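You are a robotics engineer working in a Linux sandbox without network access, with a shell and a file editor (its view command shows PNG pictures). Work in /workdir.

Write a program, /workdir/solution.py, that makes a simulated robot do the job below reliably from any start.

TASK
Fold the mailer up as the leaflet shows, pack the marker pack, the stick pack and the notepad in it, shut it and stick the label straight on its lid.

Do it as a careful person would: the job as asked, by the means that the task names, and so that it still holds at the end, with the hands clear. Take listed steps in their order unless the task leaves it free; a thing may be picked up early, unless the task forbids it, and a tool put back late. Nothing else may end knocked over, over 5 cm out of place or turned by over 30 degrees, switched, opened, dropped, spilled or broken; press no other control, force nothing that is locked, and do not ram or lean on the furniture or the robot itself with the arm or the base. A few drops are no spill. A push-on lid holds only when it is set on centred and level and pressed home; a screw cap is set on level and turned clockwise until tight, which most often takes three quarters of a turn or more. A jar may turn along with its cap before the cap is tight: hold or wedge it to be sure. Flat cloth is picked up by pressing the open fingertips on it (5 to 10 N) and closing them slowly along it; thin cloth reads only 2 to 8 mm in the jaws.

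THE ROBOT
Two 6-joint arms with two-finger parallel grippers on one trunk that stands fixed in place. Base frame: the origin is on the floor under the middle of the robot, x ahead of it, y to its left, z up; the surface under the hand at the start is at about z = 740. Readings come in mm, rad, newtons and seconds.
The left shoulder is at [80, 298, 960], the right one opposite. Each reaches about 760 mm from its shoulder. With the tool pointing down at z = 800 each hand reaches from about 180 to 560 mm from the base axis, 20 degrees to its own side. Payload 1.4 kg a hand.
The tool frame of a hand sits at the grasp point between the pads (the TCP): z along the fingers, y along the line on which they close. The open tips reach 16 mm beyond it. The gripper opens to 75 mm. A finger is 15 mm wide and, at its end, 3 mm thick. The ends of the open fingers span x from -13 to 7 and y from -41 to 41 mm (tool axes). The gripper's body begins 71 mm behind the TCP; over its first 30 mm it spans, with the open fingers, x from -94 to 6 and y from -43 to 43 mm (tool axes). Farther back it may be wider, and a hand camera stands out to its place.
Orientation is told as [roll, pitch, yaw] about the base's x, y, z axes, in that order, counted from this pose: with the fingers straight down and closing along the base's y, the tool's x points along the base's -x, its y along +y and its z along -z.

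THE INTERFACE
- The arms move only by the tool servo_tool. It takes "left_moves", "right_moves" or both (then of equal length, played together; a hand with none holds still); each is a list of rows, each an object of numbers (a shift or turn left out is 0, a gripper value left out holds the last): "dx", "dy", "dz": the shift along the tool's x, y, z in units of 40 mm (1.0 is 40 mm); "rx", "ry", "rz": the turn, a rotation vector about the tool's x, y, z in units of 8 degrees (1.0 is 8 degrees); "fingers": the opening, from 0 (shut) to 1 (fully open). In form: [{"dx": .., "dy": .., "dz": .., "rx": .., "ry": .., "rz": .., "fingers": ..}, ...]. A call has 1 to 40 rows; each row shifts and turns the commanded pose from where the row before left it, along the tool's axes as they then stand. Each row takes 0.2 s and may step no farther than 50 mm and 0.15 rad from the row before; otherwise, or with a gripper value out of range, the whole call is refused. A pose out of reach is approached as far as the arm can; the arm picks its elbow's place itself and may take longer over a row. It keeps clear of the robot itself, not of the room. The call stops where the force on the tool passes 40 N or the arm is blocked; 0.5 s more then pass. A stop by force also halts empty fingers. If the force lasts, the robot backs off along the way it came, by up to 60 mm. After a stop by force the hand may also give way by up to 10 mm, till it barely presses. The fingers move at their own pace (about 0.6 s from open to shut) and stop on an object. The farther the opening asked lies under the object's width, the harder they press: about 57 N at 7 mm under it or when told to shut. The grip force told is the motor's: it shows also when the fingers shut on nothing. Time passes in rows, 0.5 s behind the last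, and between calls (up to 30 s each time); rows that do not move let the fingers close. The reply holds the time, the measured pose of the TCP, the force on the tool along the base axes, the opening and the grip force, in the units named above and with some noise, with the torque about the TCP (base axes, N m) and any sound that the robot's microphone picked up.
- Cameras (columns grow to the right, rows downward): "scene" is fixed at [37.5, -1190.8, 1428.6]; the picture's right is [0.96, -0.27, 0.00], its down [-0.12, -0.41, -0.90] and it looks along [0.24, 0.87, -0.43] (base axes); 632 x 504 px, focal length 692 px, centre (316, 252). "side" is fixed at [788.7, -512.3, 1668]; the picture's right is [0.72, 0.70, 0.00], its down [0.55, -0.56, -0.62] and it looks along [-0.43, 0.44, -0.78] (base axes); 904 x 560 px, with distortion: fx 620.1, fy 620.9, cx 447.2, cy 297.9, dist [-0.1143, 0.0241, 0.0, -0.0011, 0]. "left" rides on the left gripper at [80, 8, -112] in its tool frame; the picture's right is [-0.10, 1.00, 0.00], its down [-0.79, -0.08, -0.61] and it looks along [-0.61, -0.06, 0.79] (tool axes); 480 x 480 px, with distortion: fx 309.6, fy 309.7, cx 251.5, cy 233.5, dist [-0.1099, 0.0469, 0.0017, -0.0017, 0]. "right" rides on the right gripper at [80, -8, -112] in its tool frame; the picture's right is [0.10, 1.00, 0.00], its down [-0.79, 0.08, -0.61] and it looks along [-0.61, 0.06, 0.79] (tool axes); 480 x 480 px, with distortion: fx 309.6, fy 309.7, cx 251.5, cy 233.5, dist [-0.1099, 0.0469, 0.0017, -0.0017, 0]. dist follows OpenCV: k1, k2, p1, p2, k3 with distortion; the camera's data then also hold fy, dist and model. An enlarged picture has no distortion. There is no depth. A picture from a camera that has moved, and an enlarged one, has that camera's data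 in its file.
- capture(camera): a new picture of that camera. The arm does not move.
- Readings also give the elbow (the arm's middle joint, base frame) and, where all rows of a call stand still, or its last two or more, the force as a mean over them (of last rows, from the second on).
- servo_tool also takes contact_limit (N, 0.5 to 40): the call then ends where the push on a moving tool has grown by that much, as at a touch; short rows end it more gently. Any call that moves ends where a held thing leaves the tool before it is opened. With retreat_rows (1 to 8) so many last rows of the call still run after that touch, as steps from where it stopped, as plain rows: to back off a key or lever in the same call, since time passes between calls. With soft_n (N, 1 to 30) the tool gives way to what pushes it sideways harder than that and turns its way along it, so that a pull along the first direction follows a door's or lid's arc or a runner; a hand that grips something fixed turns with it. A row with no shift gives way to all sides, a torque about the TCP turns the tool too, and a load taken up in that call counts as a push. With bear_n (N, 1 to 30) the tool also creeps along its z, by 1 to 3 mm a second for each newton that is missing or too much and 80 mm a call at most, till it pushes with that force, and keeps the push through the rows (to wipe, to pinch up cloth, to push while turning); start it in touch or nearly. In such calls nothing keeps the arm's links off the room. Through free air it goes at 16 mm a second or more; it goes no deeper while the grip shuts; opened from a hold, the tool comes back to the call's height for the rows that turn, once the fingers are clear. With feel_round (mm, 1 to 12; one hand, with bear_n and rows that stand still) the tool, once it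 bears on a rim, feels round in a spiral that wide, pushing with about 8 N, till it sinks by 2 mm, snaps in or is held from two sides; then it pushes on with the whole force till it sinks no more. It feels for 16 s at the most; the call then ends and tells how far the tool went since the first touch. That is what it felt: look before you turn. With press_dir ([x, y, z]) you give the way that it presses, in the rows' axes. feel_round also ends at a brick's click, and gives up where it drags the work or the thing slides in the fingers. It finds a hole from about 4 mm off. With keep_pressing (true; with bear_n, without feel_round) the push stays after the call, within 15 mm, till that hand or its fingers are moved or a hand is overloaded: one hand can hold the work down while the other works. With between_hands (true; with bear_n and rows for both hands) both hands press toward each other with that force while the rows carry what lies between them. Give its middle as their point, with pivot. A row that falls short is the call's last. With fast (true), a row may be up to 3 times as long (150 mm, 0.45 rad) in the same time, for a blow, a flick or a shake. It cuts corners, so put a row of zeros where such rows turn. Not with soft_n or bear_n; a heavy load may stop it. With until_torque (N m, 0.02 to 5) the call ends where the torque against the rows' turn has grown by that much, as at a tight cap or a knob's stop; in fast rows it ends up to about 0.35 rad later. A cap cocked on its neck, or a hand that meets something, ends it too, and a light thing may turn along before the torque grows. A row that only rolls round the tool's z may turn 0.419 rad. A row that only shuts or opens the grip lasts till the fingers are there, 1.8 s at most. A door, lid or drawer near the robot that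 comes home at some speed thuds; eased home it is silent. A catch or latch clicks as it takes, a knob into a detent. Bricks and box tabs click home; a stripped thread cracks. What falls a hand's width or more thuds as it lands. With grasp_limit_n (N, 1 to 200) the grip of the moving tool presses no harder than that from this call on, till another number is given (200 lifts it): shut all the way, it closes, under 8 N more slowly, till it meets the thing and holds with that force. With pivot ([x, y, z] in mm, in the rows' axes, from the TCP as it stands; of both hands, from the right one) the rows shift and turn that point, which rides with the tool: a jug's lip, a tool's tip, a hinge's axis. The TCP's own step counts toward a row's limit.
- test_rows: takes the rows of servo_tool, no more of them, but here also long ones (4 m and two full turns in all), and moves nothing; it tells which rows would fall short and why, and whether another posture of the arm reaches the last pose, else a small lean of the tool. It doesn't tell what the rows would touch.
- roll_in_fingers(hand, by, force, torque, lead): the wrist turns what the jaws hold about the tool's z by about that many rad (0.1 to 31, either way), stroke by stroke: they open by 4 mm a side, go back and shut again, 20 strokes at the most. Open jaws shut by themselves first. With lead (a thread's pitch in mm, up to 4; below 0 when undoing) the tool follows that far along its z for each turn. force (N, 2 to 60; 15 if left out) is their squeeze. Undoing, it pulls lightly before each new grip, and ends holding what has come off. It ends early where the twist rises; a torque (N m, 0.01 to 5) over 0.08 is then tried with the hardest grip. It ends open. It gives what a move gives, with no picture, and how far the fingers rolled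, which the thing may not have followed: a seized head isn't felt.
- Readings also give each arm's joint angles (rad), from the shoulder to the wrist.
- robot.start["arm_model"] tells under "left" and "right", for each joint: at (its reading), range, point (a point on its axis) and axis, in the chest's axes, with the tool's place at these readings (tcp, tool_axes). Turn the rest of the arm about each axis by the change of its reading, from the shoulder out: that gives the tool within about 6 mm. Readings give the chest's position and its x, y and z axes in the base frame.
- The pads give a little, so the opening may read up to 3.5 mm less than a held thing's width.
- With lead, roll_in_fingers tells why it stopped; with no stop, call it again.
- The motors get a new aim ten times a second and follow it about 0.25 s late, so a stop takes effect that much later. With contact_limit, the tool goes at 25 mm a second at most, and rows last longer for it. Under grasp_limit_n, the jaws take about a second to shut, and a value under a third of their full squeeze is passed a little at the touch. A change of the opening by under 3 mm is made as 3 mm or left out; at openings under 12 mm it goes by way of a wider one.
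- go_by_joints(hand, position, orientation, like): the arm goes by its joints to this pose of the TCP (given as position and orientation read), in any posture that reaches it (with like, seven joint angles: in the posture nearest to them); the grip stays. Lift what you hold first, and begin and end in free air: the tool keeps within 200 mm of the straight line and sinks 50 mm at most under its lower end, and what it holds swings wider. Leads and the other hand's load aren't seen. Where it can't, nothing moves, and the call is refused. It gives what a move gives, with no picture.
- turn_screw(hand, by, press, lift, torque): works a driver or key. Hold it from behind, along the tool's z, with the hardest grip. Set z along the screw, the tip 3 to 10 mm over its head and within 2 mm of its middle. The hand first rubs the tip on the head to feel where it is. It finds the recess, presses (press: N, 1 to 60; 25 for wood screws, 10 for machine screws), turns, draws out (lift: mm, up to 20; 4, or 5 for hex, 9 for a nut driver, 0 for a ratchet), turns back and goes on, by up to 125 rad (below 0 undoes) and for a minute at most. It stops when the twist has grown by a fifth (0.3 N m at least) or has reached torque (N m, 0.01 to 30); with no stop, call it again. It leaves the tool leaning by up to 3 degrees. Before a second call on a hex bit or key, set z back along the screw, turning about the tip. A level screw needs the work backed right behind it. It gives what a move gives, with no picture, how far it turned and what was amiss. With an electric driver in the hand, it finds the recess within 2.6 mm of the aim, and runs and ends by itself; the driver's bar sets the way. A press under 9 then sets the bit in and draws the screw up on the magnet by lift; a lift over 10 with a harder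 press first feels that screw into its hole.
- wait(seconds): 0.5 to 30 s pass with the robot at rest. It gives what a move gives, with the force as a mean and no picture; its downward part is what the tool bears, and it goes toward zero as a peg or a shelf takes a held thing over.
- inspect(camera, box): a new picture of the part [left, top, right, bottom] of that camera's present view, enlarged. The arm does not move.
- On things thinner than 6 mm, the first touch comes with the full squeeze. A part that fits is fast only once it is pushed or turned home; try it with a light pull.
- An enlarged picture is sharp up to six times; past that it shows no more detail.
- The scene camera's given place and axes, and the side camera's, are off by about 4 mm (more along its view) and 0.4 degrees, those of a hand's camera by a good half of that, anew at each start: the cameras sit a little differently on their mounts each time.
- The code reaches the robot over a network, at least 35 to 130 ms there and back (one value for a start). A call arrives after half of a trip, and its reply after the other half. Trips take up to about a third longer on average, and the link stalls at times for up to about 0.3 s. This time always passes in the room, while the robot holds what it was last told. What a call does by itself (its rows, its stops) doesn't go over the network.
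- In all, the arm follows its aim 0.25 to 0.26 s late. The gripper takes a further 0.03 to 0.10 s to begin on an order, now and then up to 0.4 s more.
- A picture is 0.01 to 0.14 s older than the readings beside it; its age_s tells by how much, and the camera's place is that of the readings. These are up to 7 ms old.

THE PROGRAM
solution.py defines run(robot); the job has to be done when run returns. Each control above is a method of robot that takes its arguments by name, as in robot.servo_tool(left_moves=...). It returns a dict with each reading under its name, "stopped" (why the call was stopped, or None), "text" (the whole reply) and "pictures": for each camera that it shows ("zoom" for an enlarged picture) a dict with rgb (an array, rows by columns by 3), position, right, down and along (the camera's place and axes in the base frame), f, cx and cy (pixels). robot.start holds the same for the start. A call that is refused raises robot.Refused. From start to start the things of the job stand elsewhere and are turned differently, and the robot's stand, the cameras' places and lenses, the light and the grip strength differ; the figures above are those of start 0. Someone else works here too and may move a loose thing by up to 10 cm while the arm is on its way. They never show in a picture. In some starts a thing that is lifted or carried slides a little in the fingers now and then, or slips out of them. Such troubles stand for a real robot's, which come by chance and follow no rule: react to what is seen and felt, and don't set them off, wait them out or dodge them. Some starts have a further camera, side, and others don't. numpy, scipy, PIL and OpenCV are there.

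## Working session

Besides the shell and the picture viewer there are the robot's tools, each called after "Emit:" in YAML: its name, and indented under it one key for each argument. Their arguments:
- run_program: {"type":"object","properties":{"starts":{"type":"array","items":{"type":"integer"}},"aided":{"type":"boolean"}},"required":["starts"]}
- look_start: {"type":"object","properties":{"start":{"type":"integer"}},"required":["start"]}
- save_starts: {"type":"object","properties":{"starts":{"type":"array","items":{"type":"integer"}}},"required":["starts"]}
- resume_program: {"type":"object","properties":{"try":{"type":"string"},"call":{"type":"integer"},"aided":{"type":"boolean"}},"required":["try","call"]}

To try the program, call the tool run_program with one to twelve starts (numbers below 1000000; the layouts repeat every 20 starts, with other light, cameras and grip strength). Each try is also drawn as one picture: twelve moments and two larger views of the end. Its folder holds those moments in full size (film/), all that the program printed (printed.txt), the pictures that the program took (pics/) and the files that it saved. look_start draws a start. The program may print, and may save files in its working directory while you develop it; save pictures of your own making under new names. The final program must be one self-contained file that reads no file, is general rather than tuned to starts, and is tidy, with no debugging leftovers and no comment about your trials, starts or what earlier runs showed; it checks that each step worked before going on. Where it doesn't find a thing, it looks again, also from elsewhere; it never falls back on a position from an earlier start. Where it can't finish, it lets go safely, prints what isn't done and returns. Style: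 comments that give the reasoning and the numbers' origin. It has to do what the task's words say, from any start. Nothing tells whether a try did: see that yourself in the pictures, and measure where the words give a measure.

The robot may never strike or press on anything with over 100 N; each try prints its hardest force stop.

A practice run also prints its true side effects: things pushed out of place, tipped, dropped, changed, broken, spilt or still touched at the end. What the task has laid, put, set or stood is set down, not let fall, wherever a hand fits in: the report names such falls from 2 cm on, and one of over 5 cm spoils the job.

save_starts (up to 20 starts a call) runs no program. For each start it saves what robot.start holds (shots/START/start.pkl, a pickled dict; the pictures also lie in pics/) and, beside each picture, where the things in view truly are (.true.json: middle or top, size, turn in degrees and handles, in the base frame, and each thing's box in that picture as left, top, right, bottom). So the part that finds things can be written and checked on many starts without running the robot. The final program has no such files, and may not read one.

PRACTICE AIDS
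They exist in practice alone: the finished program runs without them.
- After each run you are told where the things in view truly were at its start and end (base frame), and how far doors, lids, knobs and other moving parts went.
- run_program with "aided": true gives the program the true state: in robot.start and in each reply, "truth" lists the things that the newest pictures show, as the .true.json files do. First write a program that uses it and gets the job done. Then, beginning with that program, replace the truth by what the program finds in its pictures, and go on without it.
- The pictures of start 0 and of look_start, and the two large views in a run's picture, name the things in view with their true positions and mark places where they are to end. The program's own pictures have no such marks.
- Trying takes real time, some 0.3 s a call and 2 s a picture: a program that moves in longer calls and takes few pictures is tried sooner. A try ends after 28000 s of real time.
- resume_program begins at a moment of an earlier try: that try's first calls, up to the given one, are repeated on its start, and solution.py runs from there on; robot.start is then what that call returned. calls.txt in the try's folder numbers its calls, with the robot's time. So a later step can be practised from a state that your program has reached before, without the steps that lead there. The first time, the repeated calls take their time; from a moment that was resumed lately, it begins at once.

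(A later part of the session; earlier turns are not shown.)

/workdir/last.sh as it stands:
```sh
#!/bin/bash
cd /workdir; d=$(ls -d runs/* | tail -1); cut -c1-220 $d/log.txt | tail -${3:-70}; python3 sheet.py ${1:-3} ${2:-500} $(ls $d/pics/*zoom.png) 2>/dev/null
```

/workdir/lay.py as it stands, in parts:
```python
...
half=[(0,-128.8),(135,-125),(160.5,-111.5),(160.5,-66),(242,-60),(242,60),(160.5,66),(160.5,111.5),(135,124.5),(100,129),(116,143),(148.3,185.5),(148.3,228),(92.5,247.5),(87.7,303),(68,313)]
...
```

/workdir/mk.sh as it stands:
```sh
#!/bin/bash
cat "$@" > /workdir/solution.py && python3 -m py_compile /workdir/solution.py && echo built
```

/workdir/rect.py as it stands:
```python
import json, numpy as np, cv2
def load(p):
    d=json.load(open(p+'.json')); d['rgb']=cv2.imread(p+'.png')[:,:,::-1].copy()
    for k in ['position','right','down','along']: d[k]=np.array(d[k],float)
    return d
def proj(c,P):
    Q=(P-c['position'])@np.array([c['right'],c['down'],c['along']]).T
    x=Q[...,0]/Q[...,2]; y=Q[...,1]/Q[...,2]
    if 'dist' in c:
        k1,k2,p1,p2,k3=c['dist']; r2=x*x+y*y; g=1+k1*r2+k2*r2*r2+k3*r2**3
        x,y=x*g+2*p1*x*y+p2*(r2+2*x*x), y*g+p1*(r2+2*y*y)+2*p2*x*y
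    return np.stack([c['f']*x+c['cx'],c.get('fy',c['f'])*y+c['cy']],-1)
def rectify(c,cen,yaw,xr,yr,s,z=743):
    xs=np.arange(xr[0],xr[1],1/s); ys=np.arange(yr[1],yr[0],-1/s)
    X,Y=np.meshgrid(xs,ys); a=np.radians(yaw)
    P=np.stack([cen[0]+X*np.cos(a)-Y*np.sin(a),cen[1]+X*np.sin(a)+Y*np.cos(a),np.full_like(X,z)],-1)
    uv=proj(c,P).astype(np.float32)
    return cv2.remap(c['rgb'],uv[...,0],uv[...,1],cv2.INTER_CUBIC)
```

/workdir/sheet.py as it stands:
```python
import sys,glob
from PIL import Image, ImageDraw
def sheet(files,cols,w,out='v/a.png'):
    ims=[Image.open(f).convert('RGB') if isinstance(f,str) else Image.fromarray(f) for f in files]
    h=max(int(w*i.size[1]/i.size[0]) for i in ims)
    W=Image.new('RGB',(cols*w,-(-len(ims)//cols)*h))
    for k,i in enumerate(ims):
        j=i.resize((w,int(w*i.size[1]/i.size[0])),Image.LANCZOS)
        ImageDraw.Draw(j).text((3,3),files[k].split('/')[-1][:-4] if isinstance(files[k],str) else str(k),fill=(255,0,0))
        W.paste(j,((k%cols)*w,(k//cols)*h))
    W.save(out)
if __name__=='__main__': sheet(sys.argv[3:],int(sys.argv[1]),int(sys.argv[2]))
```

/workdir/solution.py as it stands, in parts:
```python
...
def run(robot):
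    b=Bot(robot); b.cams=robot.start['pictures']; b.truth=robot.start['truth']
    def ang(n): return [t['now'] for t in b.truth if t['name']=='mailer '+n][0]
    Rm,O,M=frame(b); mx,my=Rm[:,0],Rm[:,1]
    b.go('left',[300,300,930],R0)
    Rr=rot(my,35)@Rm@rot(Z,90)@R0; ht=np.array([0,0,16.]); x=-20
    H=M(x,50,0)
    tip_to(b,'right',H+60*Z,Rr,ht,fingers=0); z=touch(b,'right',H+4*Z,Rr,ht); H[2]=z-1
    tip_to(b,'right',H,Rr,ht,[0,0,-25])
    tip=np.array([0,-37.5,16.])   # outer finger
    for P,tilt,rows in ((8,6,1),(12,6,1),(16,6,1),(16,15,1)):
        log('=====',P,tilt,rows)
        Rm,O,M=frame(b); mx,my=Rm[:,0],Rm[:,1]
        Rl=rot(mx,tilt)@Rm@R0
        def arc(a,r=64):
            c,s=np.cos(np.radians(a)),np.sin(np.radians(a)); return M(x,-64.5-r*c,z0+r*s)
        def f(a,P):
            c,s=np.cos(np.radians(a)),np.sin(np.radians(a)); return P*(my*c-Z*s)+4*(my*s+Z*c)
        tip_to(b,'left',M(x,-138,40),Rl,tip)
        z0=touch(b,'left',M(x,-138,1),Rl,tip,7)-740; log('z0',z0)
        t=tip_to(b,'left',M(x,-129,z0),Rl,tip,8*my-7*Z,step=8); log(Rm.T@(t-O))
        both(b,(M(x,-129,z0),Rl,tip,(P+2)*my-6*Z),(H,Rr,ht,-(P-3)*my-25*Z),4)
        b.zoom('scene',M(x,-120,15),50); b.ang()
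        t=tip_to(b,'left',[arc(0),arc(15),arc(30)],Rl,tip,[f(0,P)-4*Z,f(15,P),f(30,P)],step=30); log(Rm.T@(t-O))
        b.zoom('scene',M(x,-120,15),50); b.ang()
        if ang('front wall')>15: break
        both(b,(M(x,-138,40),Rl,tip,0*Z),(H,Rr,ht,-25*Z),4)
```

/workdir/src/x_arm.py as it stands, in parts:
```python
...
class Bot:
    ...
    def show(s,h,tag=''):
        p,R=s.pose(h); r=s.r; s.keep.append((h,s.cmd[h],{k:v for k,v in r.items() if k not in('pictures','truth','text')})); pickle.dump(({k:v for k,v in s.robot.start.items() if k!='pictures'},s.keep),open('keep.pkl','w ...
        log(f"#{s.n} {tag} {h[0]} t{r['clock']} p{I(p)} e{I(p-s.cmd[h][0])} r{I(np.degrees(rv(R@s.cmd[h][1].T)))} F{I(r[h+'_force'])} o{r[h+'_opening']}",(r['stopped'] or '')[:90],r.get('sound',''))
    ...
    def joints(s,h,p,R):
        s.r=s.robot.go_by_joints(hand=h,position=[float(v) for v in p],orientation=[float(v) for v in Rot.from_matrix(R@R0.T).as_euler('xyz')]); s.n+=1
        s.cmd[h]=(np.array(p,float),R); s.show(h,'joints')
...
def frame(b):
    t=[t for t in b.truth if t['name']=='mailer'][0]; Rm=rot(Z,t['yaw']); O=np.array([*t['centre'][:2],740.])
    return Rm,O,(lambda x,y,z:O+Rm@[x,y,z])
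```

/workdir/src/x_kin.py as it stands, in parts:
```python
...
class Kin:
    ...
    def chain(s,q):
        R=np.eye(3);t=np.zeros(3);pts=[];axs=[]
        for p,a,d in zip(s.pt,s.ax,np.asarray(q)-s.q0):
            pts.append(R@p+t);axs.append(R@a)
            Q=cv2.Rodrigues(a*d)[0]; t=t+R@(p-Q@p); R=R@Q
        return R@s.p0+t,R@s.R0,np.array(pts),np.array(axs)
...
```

View /workdir/v/a.png

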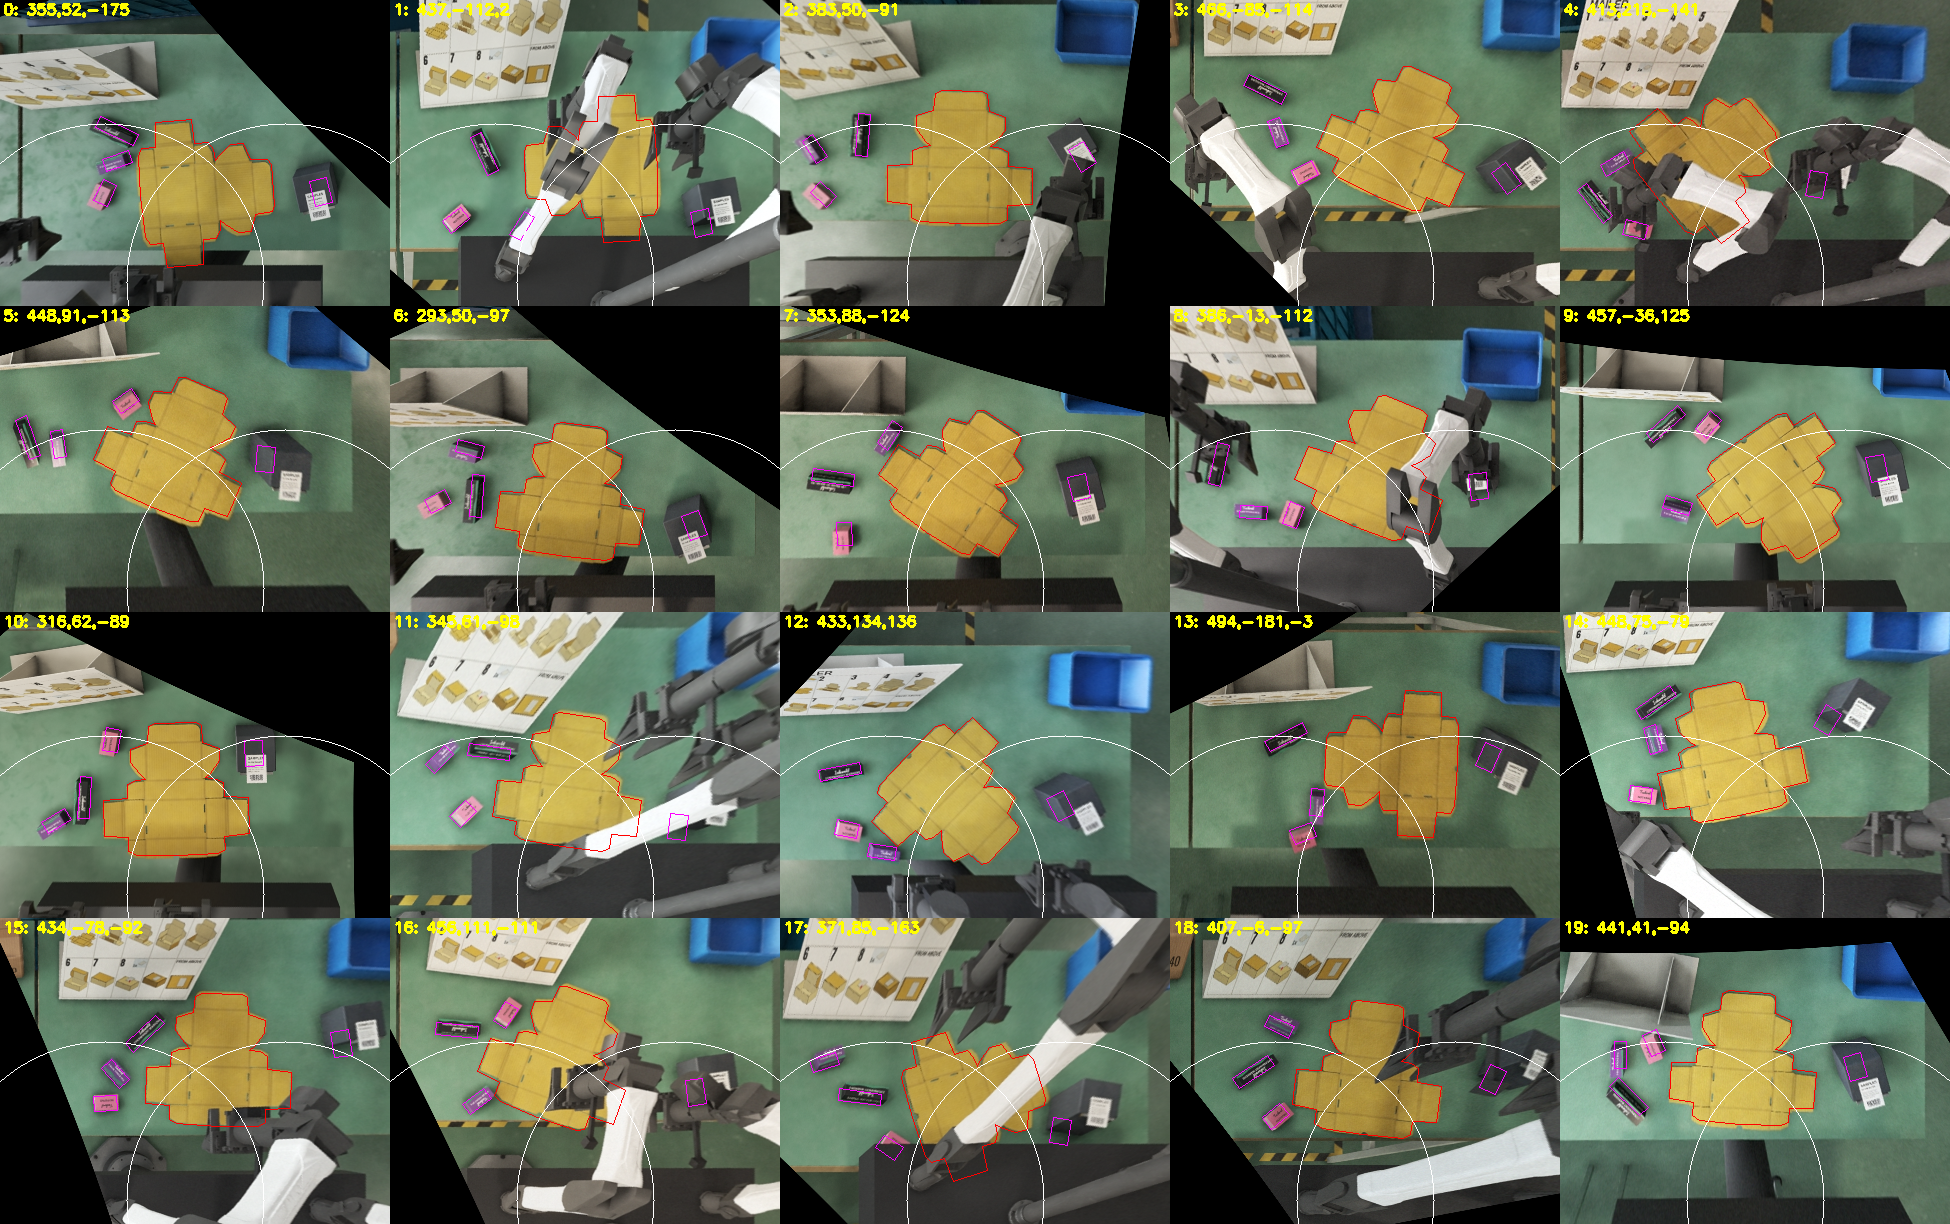

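```bash
cd /workdir
cat > src/a_geo.py <<'EOF'
import itertools

import cv2
import numpy as np
from scipy import ndimage
from scipy.optimize import least_squares
from scipy.spatial.transform import Rotation

X, Y, Z = np.eye(3)
TABLE = 740.0                          # height of the table top
DOWN = np.diag([-1.0, 1.0, -1.0])      # tool axes at roll = pitch = yaw = 0
OTHER = {'left': 'right', 'right': 'left'}


def vec(*values):
    return np.array(values, float)


def unit(v):
    return v / np.linalg.norm(v)


def cos(degrees):
    return np.cos(np.radians(degrees))


def sin(degrees):
    return np.sin(np.radians(degrees))


def turn(axis, degrees=None):
    """Rotation matrix about an axis, or of a rotation vector in rad."""
    axis = np.asarray(axis, float)
    return cv2.Rodrigues(axis if degrees is None else unit(axis) * np.radians(degrees))[0]


def turn_vector(rotation):
    return Rotation.from_matrix(rotation).as_rotvec()


def wrap(degrees):
    return (degrees + 180) % 360 - 180


# ---------------------------------------------------------------- the mailer

CARD = 3.0      # thickness; the creases turn about the middle of the card


def _both_halves(half):
    return half + [(-x, y) for x, y in half[::-1]]


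def _panels():
    """The flat blank as measured in pictures from above: name -> (parent, point on the crease,
    crease axis, outline). The origin is the middle of the base, y points to the lid, and a
    positive angle lifts a panel off the table. A trailing + or - tells the side in x."""
    panels = {
        'base': (None, None, None, _both_halves([(103.4, -64.5), (103.4, 64)])),
        'front': ('base', (0, -64.5), -X, _both_halves([(100.5, -64.5), (100.5, -128.8)])),
        'back': ('base', (0, 64), X, _both_halves([(100.5, 64), (100.5, 129)])),
        'lid': ('back', (0, 129), X, _both_halves([(92.5, 129), (92.5, 253.8)])),
        'flap': ('lid', (0, 253.8), X, _both_halves(
            [(87.7, 253.8), (87.7, 293), (85, 303), (78, 310.5), (68, 313.2)]))}
    ear = [(100.5, 67.2), (157, 67.2), (160.5, 71), (160.5, 111.5), (135, 124.5), (100.5, 126.8)]
    sides = {
        'front ear': ('front', ear[0][0], [(x, -y) for x, y in ear]),
        'back ear': ('back', ear[0][0], ear),
        'outer': ('base', 103.4, [(103.4, -65.6), (169, -65.6), (169, 65.6), (103.4, 65.6)]),
        'top': ('outer', 169, [(169, -62), (175.6, -62), (175.6, 62), (169, 62)]),
        'inner': ('top', 175.6, [(175.6, -62), (239.3, -59.5), (239.3, 59.5), (175.6, 62)]),
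        'wing': ('lid', 92.5, [(92.5, 131), (102.6, 134.8), (116, 143.2), (129.3, 158.2),
                               (139.3, 171.5), (148.3, 185.5), (148.3, 228), (92.5, 247.5)])}
    for sign, mark in ((1, '+'), (-1, '-')):
        for name, (parent, crease, outline) in sides.items():
            panels[name + mark] = (parent + mark if parent in sides else parent, (sign * crease, 0),
                                   -sign * Y, [(sign * x, y) for x, y in outline])
    return panels


PANELS = _panels()


def named(part, side):
    return part + ('+' if side > 0 else '-')


class Mailer:
    """Where the mailer stands and how far each crease is folded, in degrees."""

    def __init__(self, x, y, yaw, folds=None):
        self.x, self.y, self.yaw = x, y, yaw
        self.folds = dict.fromkeys(PANELS, 0.0) | (folds or {})

    def but(self, folds):
        return Mailer(self.x, self.y, self.yaw, self.folds | folds)

    @property
    def axes(self):
        return turn(Z, self.yaw)

    def at(self, x, y, z=0.0):
        """A point of the mailer's frame (z from the table up) in the base frame."""
        return vec(self.x, self.y, TABLE) + self.axes @ vec(x, y, z)

    def local(self, points):
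        return (points - self.at(0, 0)) @ self.axes

    def frames(self):
        """For each panel (R, t): R @ (x, y, 0) + t is where its flat point (x, y) now is."""
        frames = {'base': (self.axes, self.at(0, 0, CARD / 2))}
        for name, (parent, point, axis, _) in PANELS.items():
            if parent:
                (rot, shift), own, point = frames[parent], turn(axis, self.folds[name]), vec(*point, 0)
                frames[name] = rot @ own, shift + rot @ (point - own @ point)
        return frames


# ------------------------------------------------------------------ the arms

MOVING = [0, 1, 3, 4, 5, 6]      # of the seven joints that are read, the third is fixed
# How hard each joint holds its aim (N m/rad), from how far it gives under a known push.
STIFFNESS = vec(300, 330, 300, 15, 13, 7)


def _beads(a, b, radius_a, radius_b):
    """Spheres (x, y, z, radius) that fill a tapered rod."""
    count = int(np.linalg.norm(np.subtract(b, a)) / max(6, 0.7 * min(radius_a, radius_b))) + 2
    return np.linspace([*a, radius_a], [*b, radius_b], count)


def gripper_spheres(side, gap):
    """The gripper in its tool frame: two triangular blades, the body and the camera."""
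    parts = [_beads((-82, y, -86), (-6, y, -86), 15, 15) for y in (-28, 0, 28)]
    for s in (-1, 1):
        y = s * gap / 2
        parts += [_beads((tip, y + 2 * s, 13), (root, y + 11 * s, -66), 3, 11)
                  for tip, root in ((3, -3), (-3, -40), (-4, -80))]
    camera = (80, 8 if side == 'left' else -8, -112)
    return np.vstack(parts + [_beads((0, 0, -95), camera, 8, 8), [[*camera, 20]]])


class Chain:
    """Kinematics of one arm, from the model that the robot gives at the start."""

    def __init__(self, start, side):
        model, chest = start['arm_model'][side], vec(*start['chest position'])
        self.side = side
        self.zero = vec(*model['at'])[MOVING]
        self.limits = np.array(model['range'])[MOVING]
        self.points = np.array(model['point'])[MOVING] + chest
        self.axes = np.array([unit(vec(*axis)) for axis in model['axis']])[MOVING]
        self.tcp = vec(*model['tcp']) + chest
        self.tool = Rotation.from_matrix(np.array(model['tool_axes']).T).as_matrix()

    def links(self, q):
        rot, shift, points, axes = np.eye(3), np.zeros(3), [], []
        for point, axis, angle in zip(self.points, self.axes, q - self.zero):
            points.append(rot @ point + shift)
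            axes.append(rot @ axis)
            own = turn(axis * angle)
            rot, shift = rot @ own, shift + rot @ (point - own @ point)
        return rot @ self.tcp + shift, rot @ self.tool, np.array(points), np.array(axes)

    def pose(self, q):
        return self.links(q)[:2]

    def solve(self, position, rotation, q):
        """Joint angles near q for a pose, and the miss in mm (a radian counts as 200 mm)."""
        for _ in range(60):
            p, rot, points, axes = self.links(q)
            error = np.r_[position - p, 200 * cv2.Rodrigues(rotation @ rot.T)[0].ravel()]
            if np.abs(error).max() < 0.02:
                break
            jac = np.r_[np.cross(axes, p - points).T, 200 * axes.T]
            step = np.linalg.solve(jac.T @ jac + 25 * np.eye(6), jac.T @ error)
            q = np.clip(q + step * min(1, 0.4 / np.abs(step).max()), *self.limits.T)
        return q, np.linalg.norm(error)

    def give(self, q, point, force):
        """How far the joints give when the tool pushes with this force at this point."""
        _, _, points, axes = self.links(q)
        return np.cross(axes, point - points) @ force / 1000 / STIFFNESS

    def spheres(self, q, gap):
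        p, rot, points, axes = self.links(q)
        hand = gripper_spheres(self.side, gap)
        hand[:, :3] = hand[:, :3] @ rot.T + p
        wrist = p + rot @ vec(-44, 0, -166)
        motor = wrist + 48 * unit(points[4] - wrist)
        return np.vstack([hand, _beads(p + rot @ vec(-44, 0, -120), wrist, 32, 32),
                          _beads(wrist, motor, 33, 33), _beads(motor, points[3], 25, 38),
                          _beads(points[3], points[2], 32, 32), _beads(points[2], points[1], 35, 35)])


def sphere_gap(a, b):
    return (np.linalg.norm(a[:, None, :3] - b[None, :, :3], axis=2) - a[:, None, 3] - b[None, :, 3]).min()


def outline_distance(points, outline):
    """Distance of 2-D points from a convex outline; 0 inside it."""
    a = np.array(outline, float)
    edge = np.roll(a, -1, 0) - a
    rel = points[:, None] - a
    along = np.clip((rel * edge).sum(2) / (edge * edge).sum(1), 0, 1)
    side = edge[:, 0] * rel[..., 1] - edge[:, 1] * rel[..., 0]
    outside = (side > 0).any(1) & (side < 0).any(1)
    return np.linalg.norm(rel - along[..., None] * edge, axis=2).min(1) * outside


def panel_gaps(spheres, mailer):
    gaps = {}
    for name, (rot, shift) in mailer.frames().items():
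        local = (spheres[:, :3] - shift) @ rot
        gaps[name] = (np.hypot(outline_distance(local[:, :2], PANELS[name][3]), local[:, 2])
                      - spheres[:, 3] - CARD / 2).min()
    return gaps


EOF
cat > src/b_motion.py <<'EOF'
class Aim:
    """A place for one hand: the tool has the axes `rot`, its fingers are `gap` mm apart, and the
    end of one finger (`finger` = -1 or 1 along the tool's y; 0 is midway between the two) is at
    `at` and pushes on what it touches with the force `push`."""

    def __init__(self, at, rot, gap=0.0, finger=0, push=(0, 0, 0)):
        self.at, self.rot, self.gap, self.finger = np.array(at, float), rot, gap, finger
        self.push = np.array(push, float)

    def but(self, by=(0, 0, 0), **changes):
        new = Aim(**(vars(self) | changes))
        new.at = new.at + by
        return new

    @property
    def tcp(self):
        return self.at - self.rot @ vec(0, self.finger * max(self.gap, 0) / 2, 16)

    def seen_from(self, finger):
        return self.but(self.rot[:, 1] * (finger - self.finger) * max(self.gap, 0) / 2, finger=finger)

    def toward(self, goal, share):
        own = self.seen_from(goal.finger)
        mix = lambda a, b: a + share * (b - a)
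        rot = own.rot @ turn(share * turn_vector(own.rot.T @ goal.rot))
        return Aim(mix(own.at, goal.at), rot, mix(own.gap, goal.gap), goal.finger, mix(own.push, goal.push))


class Arm:
    """One arm: what it was last told, what it reads, and how its readings are off."""

    def __init__(self, start, side):
        self.side, self.chain = side, Chain(start, side)
        self.offset = np.zeros(6)        # true joint angles minus those read
        self.shift = np.zeros(3)         # what the offsets leave over at the present work
        self.read(start)
        self.told = self.reading
        self.aim = self.here()

    def read(self, reply):
        get = lambda name: reply[f'{self.side}_{name}']
        self.reading = vec(*get('position')), Rotation.from_euler('xyz', get('orientation')).as_matrix() @ DOWN
        self.q = vec(*get('joint angles'))[MOVING]
        self.force, self.gap = vec(*get('force')), get('opening')

    def true_pose(self):
        q, _ = self.chain.solve(*self.reading, self.q)
        position, rot = self.chain.pose(q + self.offset)
        return position + self.shift, rot

    def here(self, finger=0):
        position, rot = self.true_pose()
        return Aim(position + 16 * rot[:, 2], rot, self.gap).seen_from(finger)

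    def joints_for(self, aim, q=None):
        return self.chain.solve(aim.tcp - self.shift, aim.rot, self.q if q is None else q)

    def command(self, aim, q):
        """The pose to ask for. The soft joints give under a push, so it lies beyond the aim."""
        q, _ = self.joints_for(aim, q)
        asked = q - self.offset + self.chain.give(q, aim.at, aim.push)
        return q, self.chain.pose(np.clip(asked, *self.chain.limits.T))

    def rows(self, aims):
        rows, q = [], self.q
        for aim in aims:
            q, (position, rot) = self.command(aim, q)
            rows.append((position, rot, aim.gap))
        return rows


def _rows_needed(a, b, step, degrees):
    return max(1, int(np.ceil(max(np.linalg.norm(b[0] - a[0]) / step,
                                  np.degrees(np.linalg.norm(turn_vector(a[1].T @ b[1]))) / degrees) - 1e-6)))


class Rig:
    """The robot, moved by aims in the true base frame."""

    def __init__(self, robot):
        self.robot = robot
        self.arms = {side: Arm(robot.start, side) for side in OTHER}
        self.reply = robot.start

    def take(self, reply):
        self.reply = reply
        for arm in self.arms.values():
            arm.read(reply)
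        return reply

    def move(self, paths, step=40, degrees=7.5, **options):
        """Leads each hand through its list of aims; lists for both hands are played together.
        step and degrees are the most that an aim advances in a row of 0.2 s."""
        paths = {side: [path] if isinstance(path, Aim) else list(path) for side, path in paths.items()}
        arms = {side: self.arms[side] for side in paths}
        rows = {side: [] for side in paths}
        q = {side: arm.q for side, arm in arms.items()}
        for index in range(max(map(len, paths.values()))):
            goals = {side: path[min(index, len(path) - 1)] for side, path in paths.items()}
            count = max(_rows_needed((arms[side].aim.tcp, arms[side].aim.rot), (goal.tcp, goal.rot), step, degrees)
                        for side, goal in goals.items())
            for share in np.arange(1, count + 1) / count:
                ends = {}
                for side, arm in arms.items():
                    aim = arm.aim.toward(goals[side], share)
                    q[side], pose = arm.command(aim, q[side])
                    ends[side] = pose, aim.gap
                # A change of push moves the command as well: keep that within a row's limits.
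                parts = max(_rows_needed(arms[side].told, pose, max(min(45, 1.3 * step), 10), 8.2)
                            for side, (pose, _) in ends.items())
                for side, (pose, gap) in ends.items():
                    rows[side] += self._rows(arms[side].told, pose, parts, gap)
                    arms[side].told = pose
            for side, arm in arms.items():
                arm.aim = goals[side]
        for first in range(0, len(next(iter(rows.values()))), 40):
            self.take(self.robot.servo_tool(**{f'{side}_moves': own[first:first + 40]
                                               for side, own in rows.items()}, **options))
            if self.reply['stopped']:
                self.resume(arms)
                return False
        return True

    @staticmethod
    def _rows(start, end, count, gap):
        spin = turn_vector(start[1].T @ end[1]) / count
        rows = []
        for i in range(count):
            shift = (start[1] @ turn(spin * i)).T @ (end[0] - start[0]) / count
            values = [*shift / 40, *np.degrees(spin) / 8, np.clip(gap / 75, 0, 1)]
            rows.append(dict(zip(('dx', 'dy', 'dz', 'rx', 'ry', 'rz', 'fingers'), map(float, values))))
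        return rows

    def resume(self, arms):
        """After a stop the command lies where the tool got to."""
        for arm in arms.values():
            arm.told, arm.aim = arm.reading, arm.here().but(gap=arm.aim.gap)

    def go(self, side, *aims, **options):
        return self.move({side: aims}, **options)

    def wait(self, seconds):
        self.take(self.robot.wait(seconds=seconds))

    def touch(self, side, aim, depth=14, force=6):
        """Lowers the fingers in 2 mm steps from the aim till they bear on something. Returns the
        aim at that height, or None. The force reading holds up to 5 N of joint friction."""
        arm = self.arms[side]
        for down in range(0, depth + 1, 2):
            self.go(side, aim.but(-down * Z), step=15)
            if arm.force[2] > force:
                return aim.but(at=vec(*aim.at[:2], arm.here(aim.finger).at[2] + 0.08 * arm.force[2]))
        return None


EOF
cat > src/dev.py <<'EOF'
import pickle, os, sys, time
np.set_printoptions(precision=1, suppress=True, linewidth=200)
LOG = open('log.txt', 'w')
def log(*a): print(*a, file=LOG); LOG.flush()
def I(v): return '(' + ','.join(str(int(round(x))) for x in v) + ')'
TRUE = {'front wall': 'front', 'back wall': 'back', 'lid': 'lid', 'tuck flap': 'flap'}
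for w, m in (('left', '-'), ('right', '+')):
    TRUE.update({f'{w} front ear': 'front ear' + m, f'{w} back ear': 'back ear' + m, f'{w} outer wall': 'outer' + m,
                 f'{w} wall top': 'top' + m, f'{w} inner wall': 'inner' + m, f'{w} lid wing': 'wing' + m})
class Spy:
    """wraps the robot: counts calls, follows the truth, logs"""
    def __init__(s, robot, n=0, box=None):
        s.robot = robot; s.n = n; s.start = robot.start; s.box = box or Mailer(0, 0, 0); s.Refused = robot.Refused; s.last = None; s.tilt = 0; s.things = {}
        s.note(robot.start)
    def note(s, r):
        for t in r.get('truth') or []:
            n = t['name']; s.things[n] = t
            if n == 'mailer': s.box.x, s.box.y, s.box.yaw, s.tilt = *t['centre'][:2], t['yaw'], t['tilt']
            elif 'now' in t: s.box.folds[TRUE.get(n[7:], n[7:])] = t['now']
    def state(s):
        b = s.box
        return f"[{b.x:.0f},{b.y:.0f},{b.yaw:.0f}{' t%d' % s.tilt if s.tilt else ''}] " + ' '.join(f"{k.replace(' ear', 'E')}={v:.0f}" for k, v in b.folds.items() if abs(v) > 1)
    def __getattr__(s, name):
        def call(**kw):
            r = getattr(s.robot, name)(**kw); s.n += 1; s.note(r); return r
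        return call
class DevRig(Rig):
    verbose = True; prev = {}
    def changes(s):
        b = s.robot.box; now = {'at': (round(b.x), round(b.y), round(b.yaw), s.robot.tilt), **{k: round(v) for k, v in b.folds.items()}}
        out = ' '.join(f"{k.replace(' ear', 'E')}={v}".replace(', ', ',') for k, v in now.items() if s.prev.get(k, 0) != v); s.prev = now
        return out
    def move(s, paths, tag='', **kw):
        miss = 0
        for side, path in paths.items():
            for a in ([path] if isinstance(path, Aim) else path): miss = max(miss, s.arms[side].joints_for(a)[1])
        fingers = {side: ([path] if isinstance(path, Aim) else path)[-1].finger for side, path in paths.items()}
        goal = {side: ([path] if isinstance(path, Aim) else path)[-1] for side, path in paths.items()}
        ok = super().move(paths, **kw); b = s.robot.box; r = s.reply
        if s.verbose or not ok or miss > 1:
            sp = {k: a.chain.spheres(a.q + a.offset, a.gap) for k, a in s.arms.items()}; g = sphere_gap(sp['left'], sp['right'])
            txt = ' '.join(f"{side[0]}{I(b.local(s.arms[side].here(fingers[side]).at))} e{I((s.arms[side].here(fingers[side]).at - goal[side].at) @ b.axes)} F{I(s.arms[side].force @ b.axes)} o{s.arms[side].gap:.0f}" for side in paths)
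            snd = r['text'][r['text'].find('sound'):][:40].split('\n')[0] if 'sound' in r['text'] else ''
            log(f"#{s.robot.n} {tag}", txt, f'HANDS{g:.0f}' if g < 12 else '', f'IK{miss:.0f}' if miss > 1 else '', (r['stopped'] or '')[:70], snd, '>', s.changes())
        return ok
    def touch(s, side, aim, **kw):
        v, s.verbose = s.verbose, False; out = super().touch(side, aim, **kw); s.verbose = v
        if v: log(f'#{s.robot.n} touch', side, None if out is None else round(out.at[2] - TABLE, 1))
        return out
    def snap(s, cam, P, half):
        c = s.cams[cam]; Q = (np.array(P) - c['position']) @ np.array([c['right'], c['down'], c['along']]).T
        u = c['f'] * Q[:2] / Q[2] + [c['cx'], c['cy']]; w = half * c['f'] / Q[2]; H, W = c['shape']
        s.robot.inspect(camera=cam, box=[int(v) for v in (max(0, u[0] - w), max(0, u[1] - w * H / W), min(W, u[0] + w), min(H, u[1] + w * H / W))])
        log(f'#{s.robot.n} snap >', s.changes())
    def save(s, name, **extra):
        pickle.dump(dict(n=s.robot.n, box=vars(s.robot.box), cams=s.cams, extra=extra, arms={k: {**vars(a), 'chain': vars(a.chain), 'aim': vars(a.aim)} for k, a in s.arms.items()}), open(f'state_{name}.pkl', 'wb'))
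        log(f'=== saved {name} at call {s.robot.n}:', s.robot.state())
def make(cls, d):
    o = cls.__new__(cls); vars(o).update(d); return o
def dev_rig(robot, state=None):
    if state is None:
        rig = DevRig(Spy(robot)); rig.cams = {k: {**{a: b for a, b in c.items() if a != 'rgb'}, 'shape': c['rgb'].shape[:2]} for k, c in robot.start['pictures'].items()}
        return rig
    d = pickle.load(open('/workdir/runs/' + state + '.pkl', 'rb')); rig = DevRig.__new__(DevRig)
    rig.robot = Spy(robot, d['n'], make(Mailer, d['box'])); rig.cams = d['cams']; rig.reply = robot.start; rig.extra = d['extra']
    rig.arms = {k: make(Arm, {**a, 'chain': make(Chain, a['chain']), 'aim': make(Aim, a['aim'])}) for k, a in d['arms'].items()}
    return rig
def tool(box, camera, lean=(0, 0)):
    """tool axes: camera side toward this direction (deg, mailer frame), tips leaning toward +x / +y by these degrees"""
    return box.axes @ turn(X, lean[1]) @ turn(Y, -lean[0]) @ turn(Z, camera - 180) @ DOWN
EOF
cat > exp.py <<'EOF'
def run(robot):
    rig=dev_rig(robot); T=rig.robot.box; L,R='left','right'
    m=T.but({}); ax=m.axes
    rig.go(L,Aim([300,300,915],DOWN,75))
    H=Aim(m.at(25,35,60),tool(m,0,(-28,0)))
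    rig.go(R,H); H=rig.touch(R,H.but(-56*Z)).but(-Z); rig.go(R,H.but(push=-26*Z))
    x=25; Rl=tool(m,180,(0,6))
    def arc(a,r=64,P=0,t=0,gap=75,x=x):
        return Aim(m.at(x,-64.5-r*cos(a),z0+r*sin(a)),Rl,gap,-1,ax@vec(0,P*cos(a)+t*sin(a),-P*sin(a)+t*cos(a)))
    A=Aim(m.at(x,-138,40),Rl,75,-1); rig.go(L,A)
    z0=rig.touch(L,A.but(-39*Z),force=7).at[2]-TABLE
    rig.go(L,arc(0,P=8,t=-7),step=8)
    rig.move({L:arc(0,P=15,t=-6),R:H.but(push=ax@vec(0,-9,-26))},step=10)
    rig.go(L,arc(0,P=14),arc(15,P=14,t=4),step=10)
    rig.move({L:[arc(30,P=13,t=4),arc(48,P=10,t=4)],R:[H.but(push=ax@vec(0,-9,-26)),H.but(push=ax@vec(0,-6,-26))]},step=10)
    rig.snap('side',m.at(0,-30,60),220)
    rig.move({L:[arc(40,70),arc(15,80)],R:H.but(push=-26*Z)},step=20)
    rig.save('a',H=vars(H),z0=z0)
    if T.folds['front']<10: return
    m=T.but({}); x=-60
    rig.go(L,arc(0,85,x=x).but(8*Z),step=20)
    a0=T.folds['front']
    rig.go(L,arc(a0-6,66,x=x),arc(a0-6,62,P=5,x=x),step=10)
    rig.go(L,*[arc(a,60,P=P,t=4,x=x,gap=50) for a,P in((30,6),(45,4),(60,1))],step=10)
    rig.go(L,*[arc(a,50,t=4,x=x,gap=25) for a in(70,85,100,120)],step=15)
    rig.go(L,*[arc(a,50,t=4,x=x,gap=25) for a in(140,160,172)],step=15)
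    rig.snap('side',m.at(0,-30,60),220)
    for hold in (0,5,20,60):
        if hold: rig.go(L,*[arc(a,50,t=4,x=x,gap=25) for a in(90,105,120,140,160,172)],step=20)
        for k in range(1+hold//31): hold and rig.wait(min(hold,30))
        rig.go(L,*[arc(a,50,x=x,gap=25) for a in(150,120,90,65)],step=25,tag=f'held {hold}')
    rig.snap('side',m.at(0,-30,60),220)
EOF
cat > mkx.sh <<'EOF'
#!/bin/bash
cd /workdir; ./mk.sh src/a_geo.py src/b_motion.py src/dev.py ${1:-exp.py}
EOF
chmod +x mkx.sh; ./mkx.sh
```

```text
built
```

Emit:
run_program:
  starts: [19]
  aided: true

```text
start 19: the program crashed; ended at 17 s after 13 calls; force stops 0; side effects: wj mailer is still touched; picture: runs/019_start19/film.png
truly, at the start (base frame, mm): mailer middle [441.0, 41.0, 741.0], turned -94.0 degrees; marker pack middle [404.0, 420.0, 750.0], turned 45.0 degrees; mailer inside top [445.0, 41.0, 743.0], turned -94.0 degrees; stick pack middle [544.0, 448.0, 750.0], turned 0.0 degrees; notepad middle [583.0, 337.0, 749.0], turned 23.0 degrees; label middle [503.0, -336.0, 815.0], turned -74.0 degrees; mailer right front ear middle [337.0, -81.0, 741.0], turned to -0.0 degrees (shut 90.0, open 0.0); mailer front wall middle [345.0, 48.0, 741.0], turned to 0.0 degrees (shut 90.0, open 0.0); mailer right outer wall middle [432.0, -95.0, 741.0], turned to 0.0 degrees (shut 90.0, open 0.0); mailer right wall top middle [429.0, -131.0, 741.0], turned to 0.0 degrees (shut 90.0, open 0.0); mailer right inner wall middle [427.0, -166.0, 741.0], turned to 0.0 degrees (shut 90.0, open 0.0); mailer left front ear middle [355.0, 176.0, 741.0], turned to -0.0 degrees (shut 90.0, open 0.0); mailer right back ear middle [527.0, -94.0, 741.0], turned to 0.0 degrees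 (shut 90.0, open 0.0); mailer back wall middle [538.0, 34.0, 741.0], turned to -0.0 degrees (shut 90.0, open 0.0); mailer left outer wall middle [451.0, 177.0, 741.0], turned to 0.0 degrees (shut 90.0, open 0.0); mailer left wall top middle [453.0, 212.0, 741.0], turned to 0.0 degrees (shut 90.0, open 0.0)
truly, at the end (base frame, mm): mailer middle [441.0, 41.0, 741.0], turned -94.0 degrees; marker pack middle [404.0, 420.0, 750.0], turned 45.0 degrees; mailer inside top [445.0, 41.0, 743.0], turned -94.0 degrees; stick pack middle [544.0, 448.0, 750.0], turned 0.0 degrees; notepad middle [583.0, 337.0, 749.0], turned 23.0 degrees; label middle [503.0, -336.0, 815.0], turned -74.0 degrees; mailer front wall middle [345.0, 48.0, 742.0], turned to -0.0 degrees (shut 90.0, open 0.0); mailer back wall middle [538.0, 34.0, 741.0], turned to 0.0 degrees (shut 90.0, open 0.0); mailer left front ear middle [355.0, 176.0, 742.0], turned to -0.0 degrees (shut 90.0, open 0.0); mailer right outer wall middle [432.0, -95.0, 741.0], turned to 0.0 degrees (shut 90.0, open 0.0); mailer right back ear middle [527.0, -94.0, 741.0], turned to 0.0 degrees (shut 90.0, open 0.0); mailer right wall top middle [429.0, -130.0, 742.0], turned to -0.0 degrees (shut 90.0, open 0.0); mailer left outer wall middle [451.0, 177.0, 742.0], turned to 0.0 degrees (shut 90.0, open 0.0); mailer right front ear middle [337.0, -81.0, 741.0], turned to 0.0 degrees (shut 90.0, open 0.0); mailer lid middle [632.0, 27.0, 741.0], turned to -0.0 degrees (shut 90.0, open 0.0); mailer left wall top middle [453.0, 212.0, 742.0], turned to -0.0 degrees (shut 90.0, open 0.0)
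truly, parts that move: mailer right front ear turns from 90 (shut) to 0 (open) degrees: -0 at the start, -0 to -0 on the way, 0 at the end; mailer front wall turns from 90 (shut) to 0 (open) degrees: 0 at the start, 0 to 0 on the way, -0 at the end; mailer right outer wall turns from 90 (shut) to 0 (open) degrees: 0 at the start, 0 to 0 on the way, 0 at the end; mailer right wall top turns from 90 (shut) to 0 (open) degrees: 0 at the start, 0 to 0 on the way, -0 at the end; mailer right inner wall turns from 90 (shut) to 0 (open) degrees: 0 at the start, 0 to 0 on the way, -0 at the end; mailer left front ear turns from 90 (shut) to 0 (open) degrees: -0 at the start, -0 to -0 on the way, -0 at the end; mailer right back ear turns from 90 (shut) to 0 (open) degrees: 0 at the start, 0 to 0 on the way, 0 at the end; mailer back wall turns from 90 (shut) to 0 (open) degrees: -0 at the start, -0 to -0 on the way, 0 at the end
solution.py:20: RuntimeWarning: invalid value encountered in divide
  return v / np.linalg.norm(v)
Traceback (most recent call last):
  File "solution.py", line 455, in run
    z0=rig.touch(L,A.but(-39*Z),force=7).at[2]-TABLE
       ^^^^^^^^^^^^^^^^^^^^^^^^^^^^^^^^^^^^
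AttributeError: 'NoneType' object has no attribute 'at'
```

```bash
cd /workdir && ./last.sh 3 500 90; tail -3 $(ls -d runs/* | tail -1)/calls.txt
```

```text
#1  l(-250,-162,177) e(-2,-3,2) F(-1,0,1) o75     > at=(441,41,-94,0)
#2  r(28,34,60) e(3,-1,0) F(3,-5,1) o0     > 
#3 touch right 7.4
#4  r(33,28,0) e(8,-7,-6) F(-1,-1,27) o0     > 
#5  l(-24,-146,69) e(-49,-8,29) F(-3,-5,0) o75     > 
#13 touch left None
11 15.0 s servo_tool
12 15.8 s servo_tool
13 16.5 s servo_toolls: cannot access 'runs/019_start19/pics/*zoom.png': No such file or directory
```

```bash
cd /workdir && sed -i "s/np.array(\[unit(vec(\*axis)) for axis in model\['axis'\]\])\[MOVING\]/np.array([unit(vec(*model['axis'][i])) for i in MOVING])/" src/a_geo.py && cat > exp.py <<'EOF'
def run(robot):
    rig=dev_rig(robot); T=rig.robot.box; L,R='left','right'
    m=T.but({}); ax=m.axes
    rig.go(L,Aim([300,300,915],DOWN,75))
    H=Aim(m.at(25,35,20),tool(m,0,(-28,0)))
    rig.go(R,H)
    x=25; Rl=tool(m,180,(0,6)); l=rig.arms[L]; r=rig.arms[R]
    A=Aim(m.at(-100,-138,60),Rl,75,-1); rig.go(L,A)
    sr=r.chain.spheres(r.q,0)
    for x,y,z in ((25,-138,40),(0,-138,40),(-25,-138,20),(25,-170,20),(-25,-100,40),(-60,-40,40),(-60,0,20),(-90,0,20)):
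        B=Aim(m.at(x,y,z),Rl,75,-1); q,pose=l.command(B,l.q)
        t=robot.test_rows(left_moves=Rig._rows(l.told,pose,8,75))
        log(x,y,z,'gap',round(sphere_gap(l.chain.spheres(q,75),sr)),t['text'][:400].replace('\n',' '))
    rig.go(L,Aim(m.at(25,-138,40),Rl,75,-1)); log(rig.reply['text'])
    rig.snap('side',m.at(0,-30,120),330);rig.snap('scene',m.at(0,-30,120),330)
EOF
./mkx.sh
```

```text
built
```

Emit:
run_program:
  starts: [19]

```text
start 19: the program ran to its end; ended at 9 s after 14 calls; force stops 0; side effects: none; picture: runs/020_start19/film.png
truly, at the start (base frame, mm): mailer middle [441.0, 41.0, 741.0], turned -94.0 degrees; marker pack middle [404.0, 420.0, 750.0], turned 45.0 degrees; mailer inside top [445.0, 41.0, 743.0], turned -94.0 degrees; stick pack middle [544.0, 448.0, 750.0], turned 0.0 degrees; notepad middle [583.0, 337.0, 749.0], turned 23.0 degrees; label middle [503.0, -336.0, 815.0], turned -74.0 degrees; mailer right front ear middle [337.0, -81.0, 741.0], turned to -0.0 degrees (shut 90.0, open 0.0); mailer front wall middle [345.0, 48.0, 741.0], turned to 0.0 degrees (shut 90.0, open 0.0); mailer right outer wall middle [432.0, -95.0, 741.0], turned to 0.0 degrees (shut 90.0, open 0.0); mailer right wall top middle [429.0, -131.0, 741.0], turned to 0.0 degrees (shut 90.0, open 0.0); mailer right inner wall middle [427.0, -166.0, 741.0], turned to 0.0 degrees (shut 90.0, open 0.0); mailer left front ear middle [355.0, 176.0, 741.0], turned to -0.0 degrees (shut 90.0, open 0.0); mailer right back ear middle [527.0, -94.0, 741.0], turned to 0.0 degrees (shut 90.0, open 0.0); mailer back wall middle [538.0, 34.0, 741.0], turned to -0.0 degrees (shut 90.0, open 0.0); mailer left outer wall middle [451.0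, 177.0, 741.0], turned to 0.0 degrees (shut 90.0, open 0.0); mailer left wall top middle [453.0, 212.0, 741.0], turned to 0.0 degrees (shut 90.0, open 0.0)
truly, at the end (base frame, mm): mailer middle [441.0, 41.0, 741.0], turned -94.0 degrees; marker pack middle [404.0, 420.0, 750.0], turned 45.0 degrees; mailer inside top [445.0, 41.0, 743.0], turned -94.0 degrees; stick pack middle [544.0, 448.0, 750.0], turned 0.0 degrees; notepad middle [583.0, 337.0, 749.0], turned 23.0 degrees; label middle [503.0, -336.0, 815.0], turned -74.0 degrees; mailer left front ear middle [355.0, 176.0, 741.0], turned to -0.0 degrees (shut 90.0, open 0.0); mailer front wall middle [345.0, 48.0, 741.0], turned to 0.0 degrees (shut 90.0, open 0.0); mailer left outer wall middle [451.0, 177.0, 741.0], turned to 0.0 degrees (shut 90.0, open 0.0); mailer left wall top middle [453.0, 212.0, 741.0], turned to 0.0 degrees (shut 90.0, open 0.0); mailer right front ear middle [337.0, -81.0, 741.0], turned to -0.0 degrees (shut 90.0, open 0.0); mailer left inner wall middle [456.0, 248.0, 741.0], turned to 0.0 degrees (shut 90.0, open 0.0); mailer left back ear middle [545.0, 163.0, 741.0], turned to 0.0 degrees (shut 90.0, open 0.0); mailer right outer wall middle [432.0, -95.0, 741.0], turned to 0.0 degrees (shut 90.0, open 0.0); mailer back wall middle [538.0, 34.0, 741.0], turned to -0.0 degrees (shut 90.0, open 0.0); mailer right wall top middle [429.0, -131.0, 741.0], turned to 0.0 degrees (shut 90.0, open 0.0)
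truly, parts that move: mailer right front ear turns from 90 (shut) to 0 (open) degrees: -0 at the start, -0 to -0 on the way, -0 at the end; mailer front wall turns from 90 (shut) to 0 (open) degrees: 0 at the start, 0 to 0 on the way, 0 at the end; mailer right outer wall turns from 90 (shut) to 0 (open) degrees: 0 at the start, 0 to 0 on the way, 0 at the end; mailer right wall top turns from 90 (shut) to 0 (open) degrees: 0 at the start, 0 to 0 on the way, 0 at the end; mailer right inner wall turns from 90 (shut) to 0 (open) degrees: 0 at the start, 0 to 0 on the way, 0 at the end; mailer left front ear turns from 90 (shut) to 0 (open) degrees: -0 at the start, -0 to -0 on the way, -0 at the end; mailer right back ear turns from 90 (shut) to 0 (open) degrees: 0 at the start, 0 to 0 on the way, 0 at the end; mailer back wall turns from 90 (shut) to 0 (open) degrees: -0 at the start, -0 to -0 on the way, -0 at the end
```

```bash
cd /workdir && d=$(ls -d runs/* | tail -1); cat $d/log.txt | cut -c1-600; python3 sheet.py 2 700 $d/pics/*zoom.png
```

```text
#1  l(297,302,176) e(-3,2,1) F(0,1,0) o75     > at=(0,0,0,0)
#2  r(157,-12,118) e(132,-47,98) F(1,1,4) o37     > 
#3  l(161,126,137) e(261,264,77) F(1,0,1) o75     > 
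25 -138 40 gap 44 every row is in reach
0 -138 40 gap 48 every row is in reach
-25 -138 20 gap 61 every row is in reach
25 -170 20 gap 17 every row is in reach
-25 -100 40 gap 83 every row is in reach
-60 -40 40 gap 115 left hand would fall short: row 7, 8 (row 7: the arm would meet the robot's body; short by 5.0 mm and 0.0 rad; no clear posture reaches the last pose from here; it does with the tool turned by [-0.192, 0.192, 0.0] rad about the base axes)
-60 0 20 gap 115 left hand would fall short: row 5, 6, 7, 8 (row 5: the arm would meet the robot's body; short by 14.0 mm and 0.0 rad; no clear posture reaches the last pose from here; it does with the tool turned by [0.0, 0.262, 0.017] rad about the base axes)
-90 0 20 gap 145 left hand would fall short: row 3, 4, 5, 6, 7, 8 (row 3: the arm would meet the robot's body; short by 8.0 mm and 0.0 rad; no clear posture reaches the last pose from here)
#4  l(287,123,116) e(262,261,76) F(-3,1,0) o75     > 
clock: 8.6
left_position: [286.4, 160.1, 873.4]
left_orientation: [0.031, 0.002, 0.021]
left_force: [-2.6, 1.3, -0.1]
left_moment: [-0.03, 0.04, 0.02]
left_opening: 75.0
left_grasp_force: 0.0
left_joint angles: [0.489, 0.222, 0.0, 2.014, 0.922, 1.597, 0.511]
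left_elbow: [129.0, 262.7, 1217.9]
right_position: [160.4, -15.5, 873.0]
right_orientation: [0.25, -0.199, 1.388]
right_force: [0.6, 1.1, 3.6]
right_moment: [-0.09, 0.04, -0.04]
right_opening: 37.1
right_grasp_force: 0.1
right_joint angles: [1.112, 0.239, 0.0, 1.995, 0.787, 1.278, -0.283]
right_elbow: [96.1, -225.9, 1217.0]
left joints allow a turn about the tool's z of: [2.618, -1.571]
chest position: [-0.1, -0.1, 960.0]
chest axes: [[1.0, 0.0, 0.0], [0.0, 1.0, 0.0], [0.0, 0.0, 1.0]]
#5 snap > 
#6 snap > 
```

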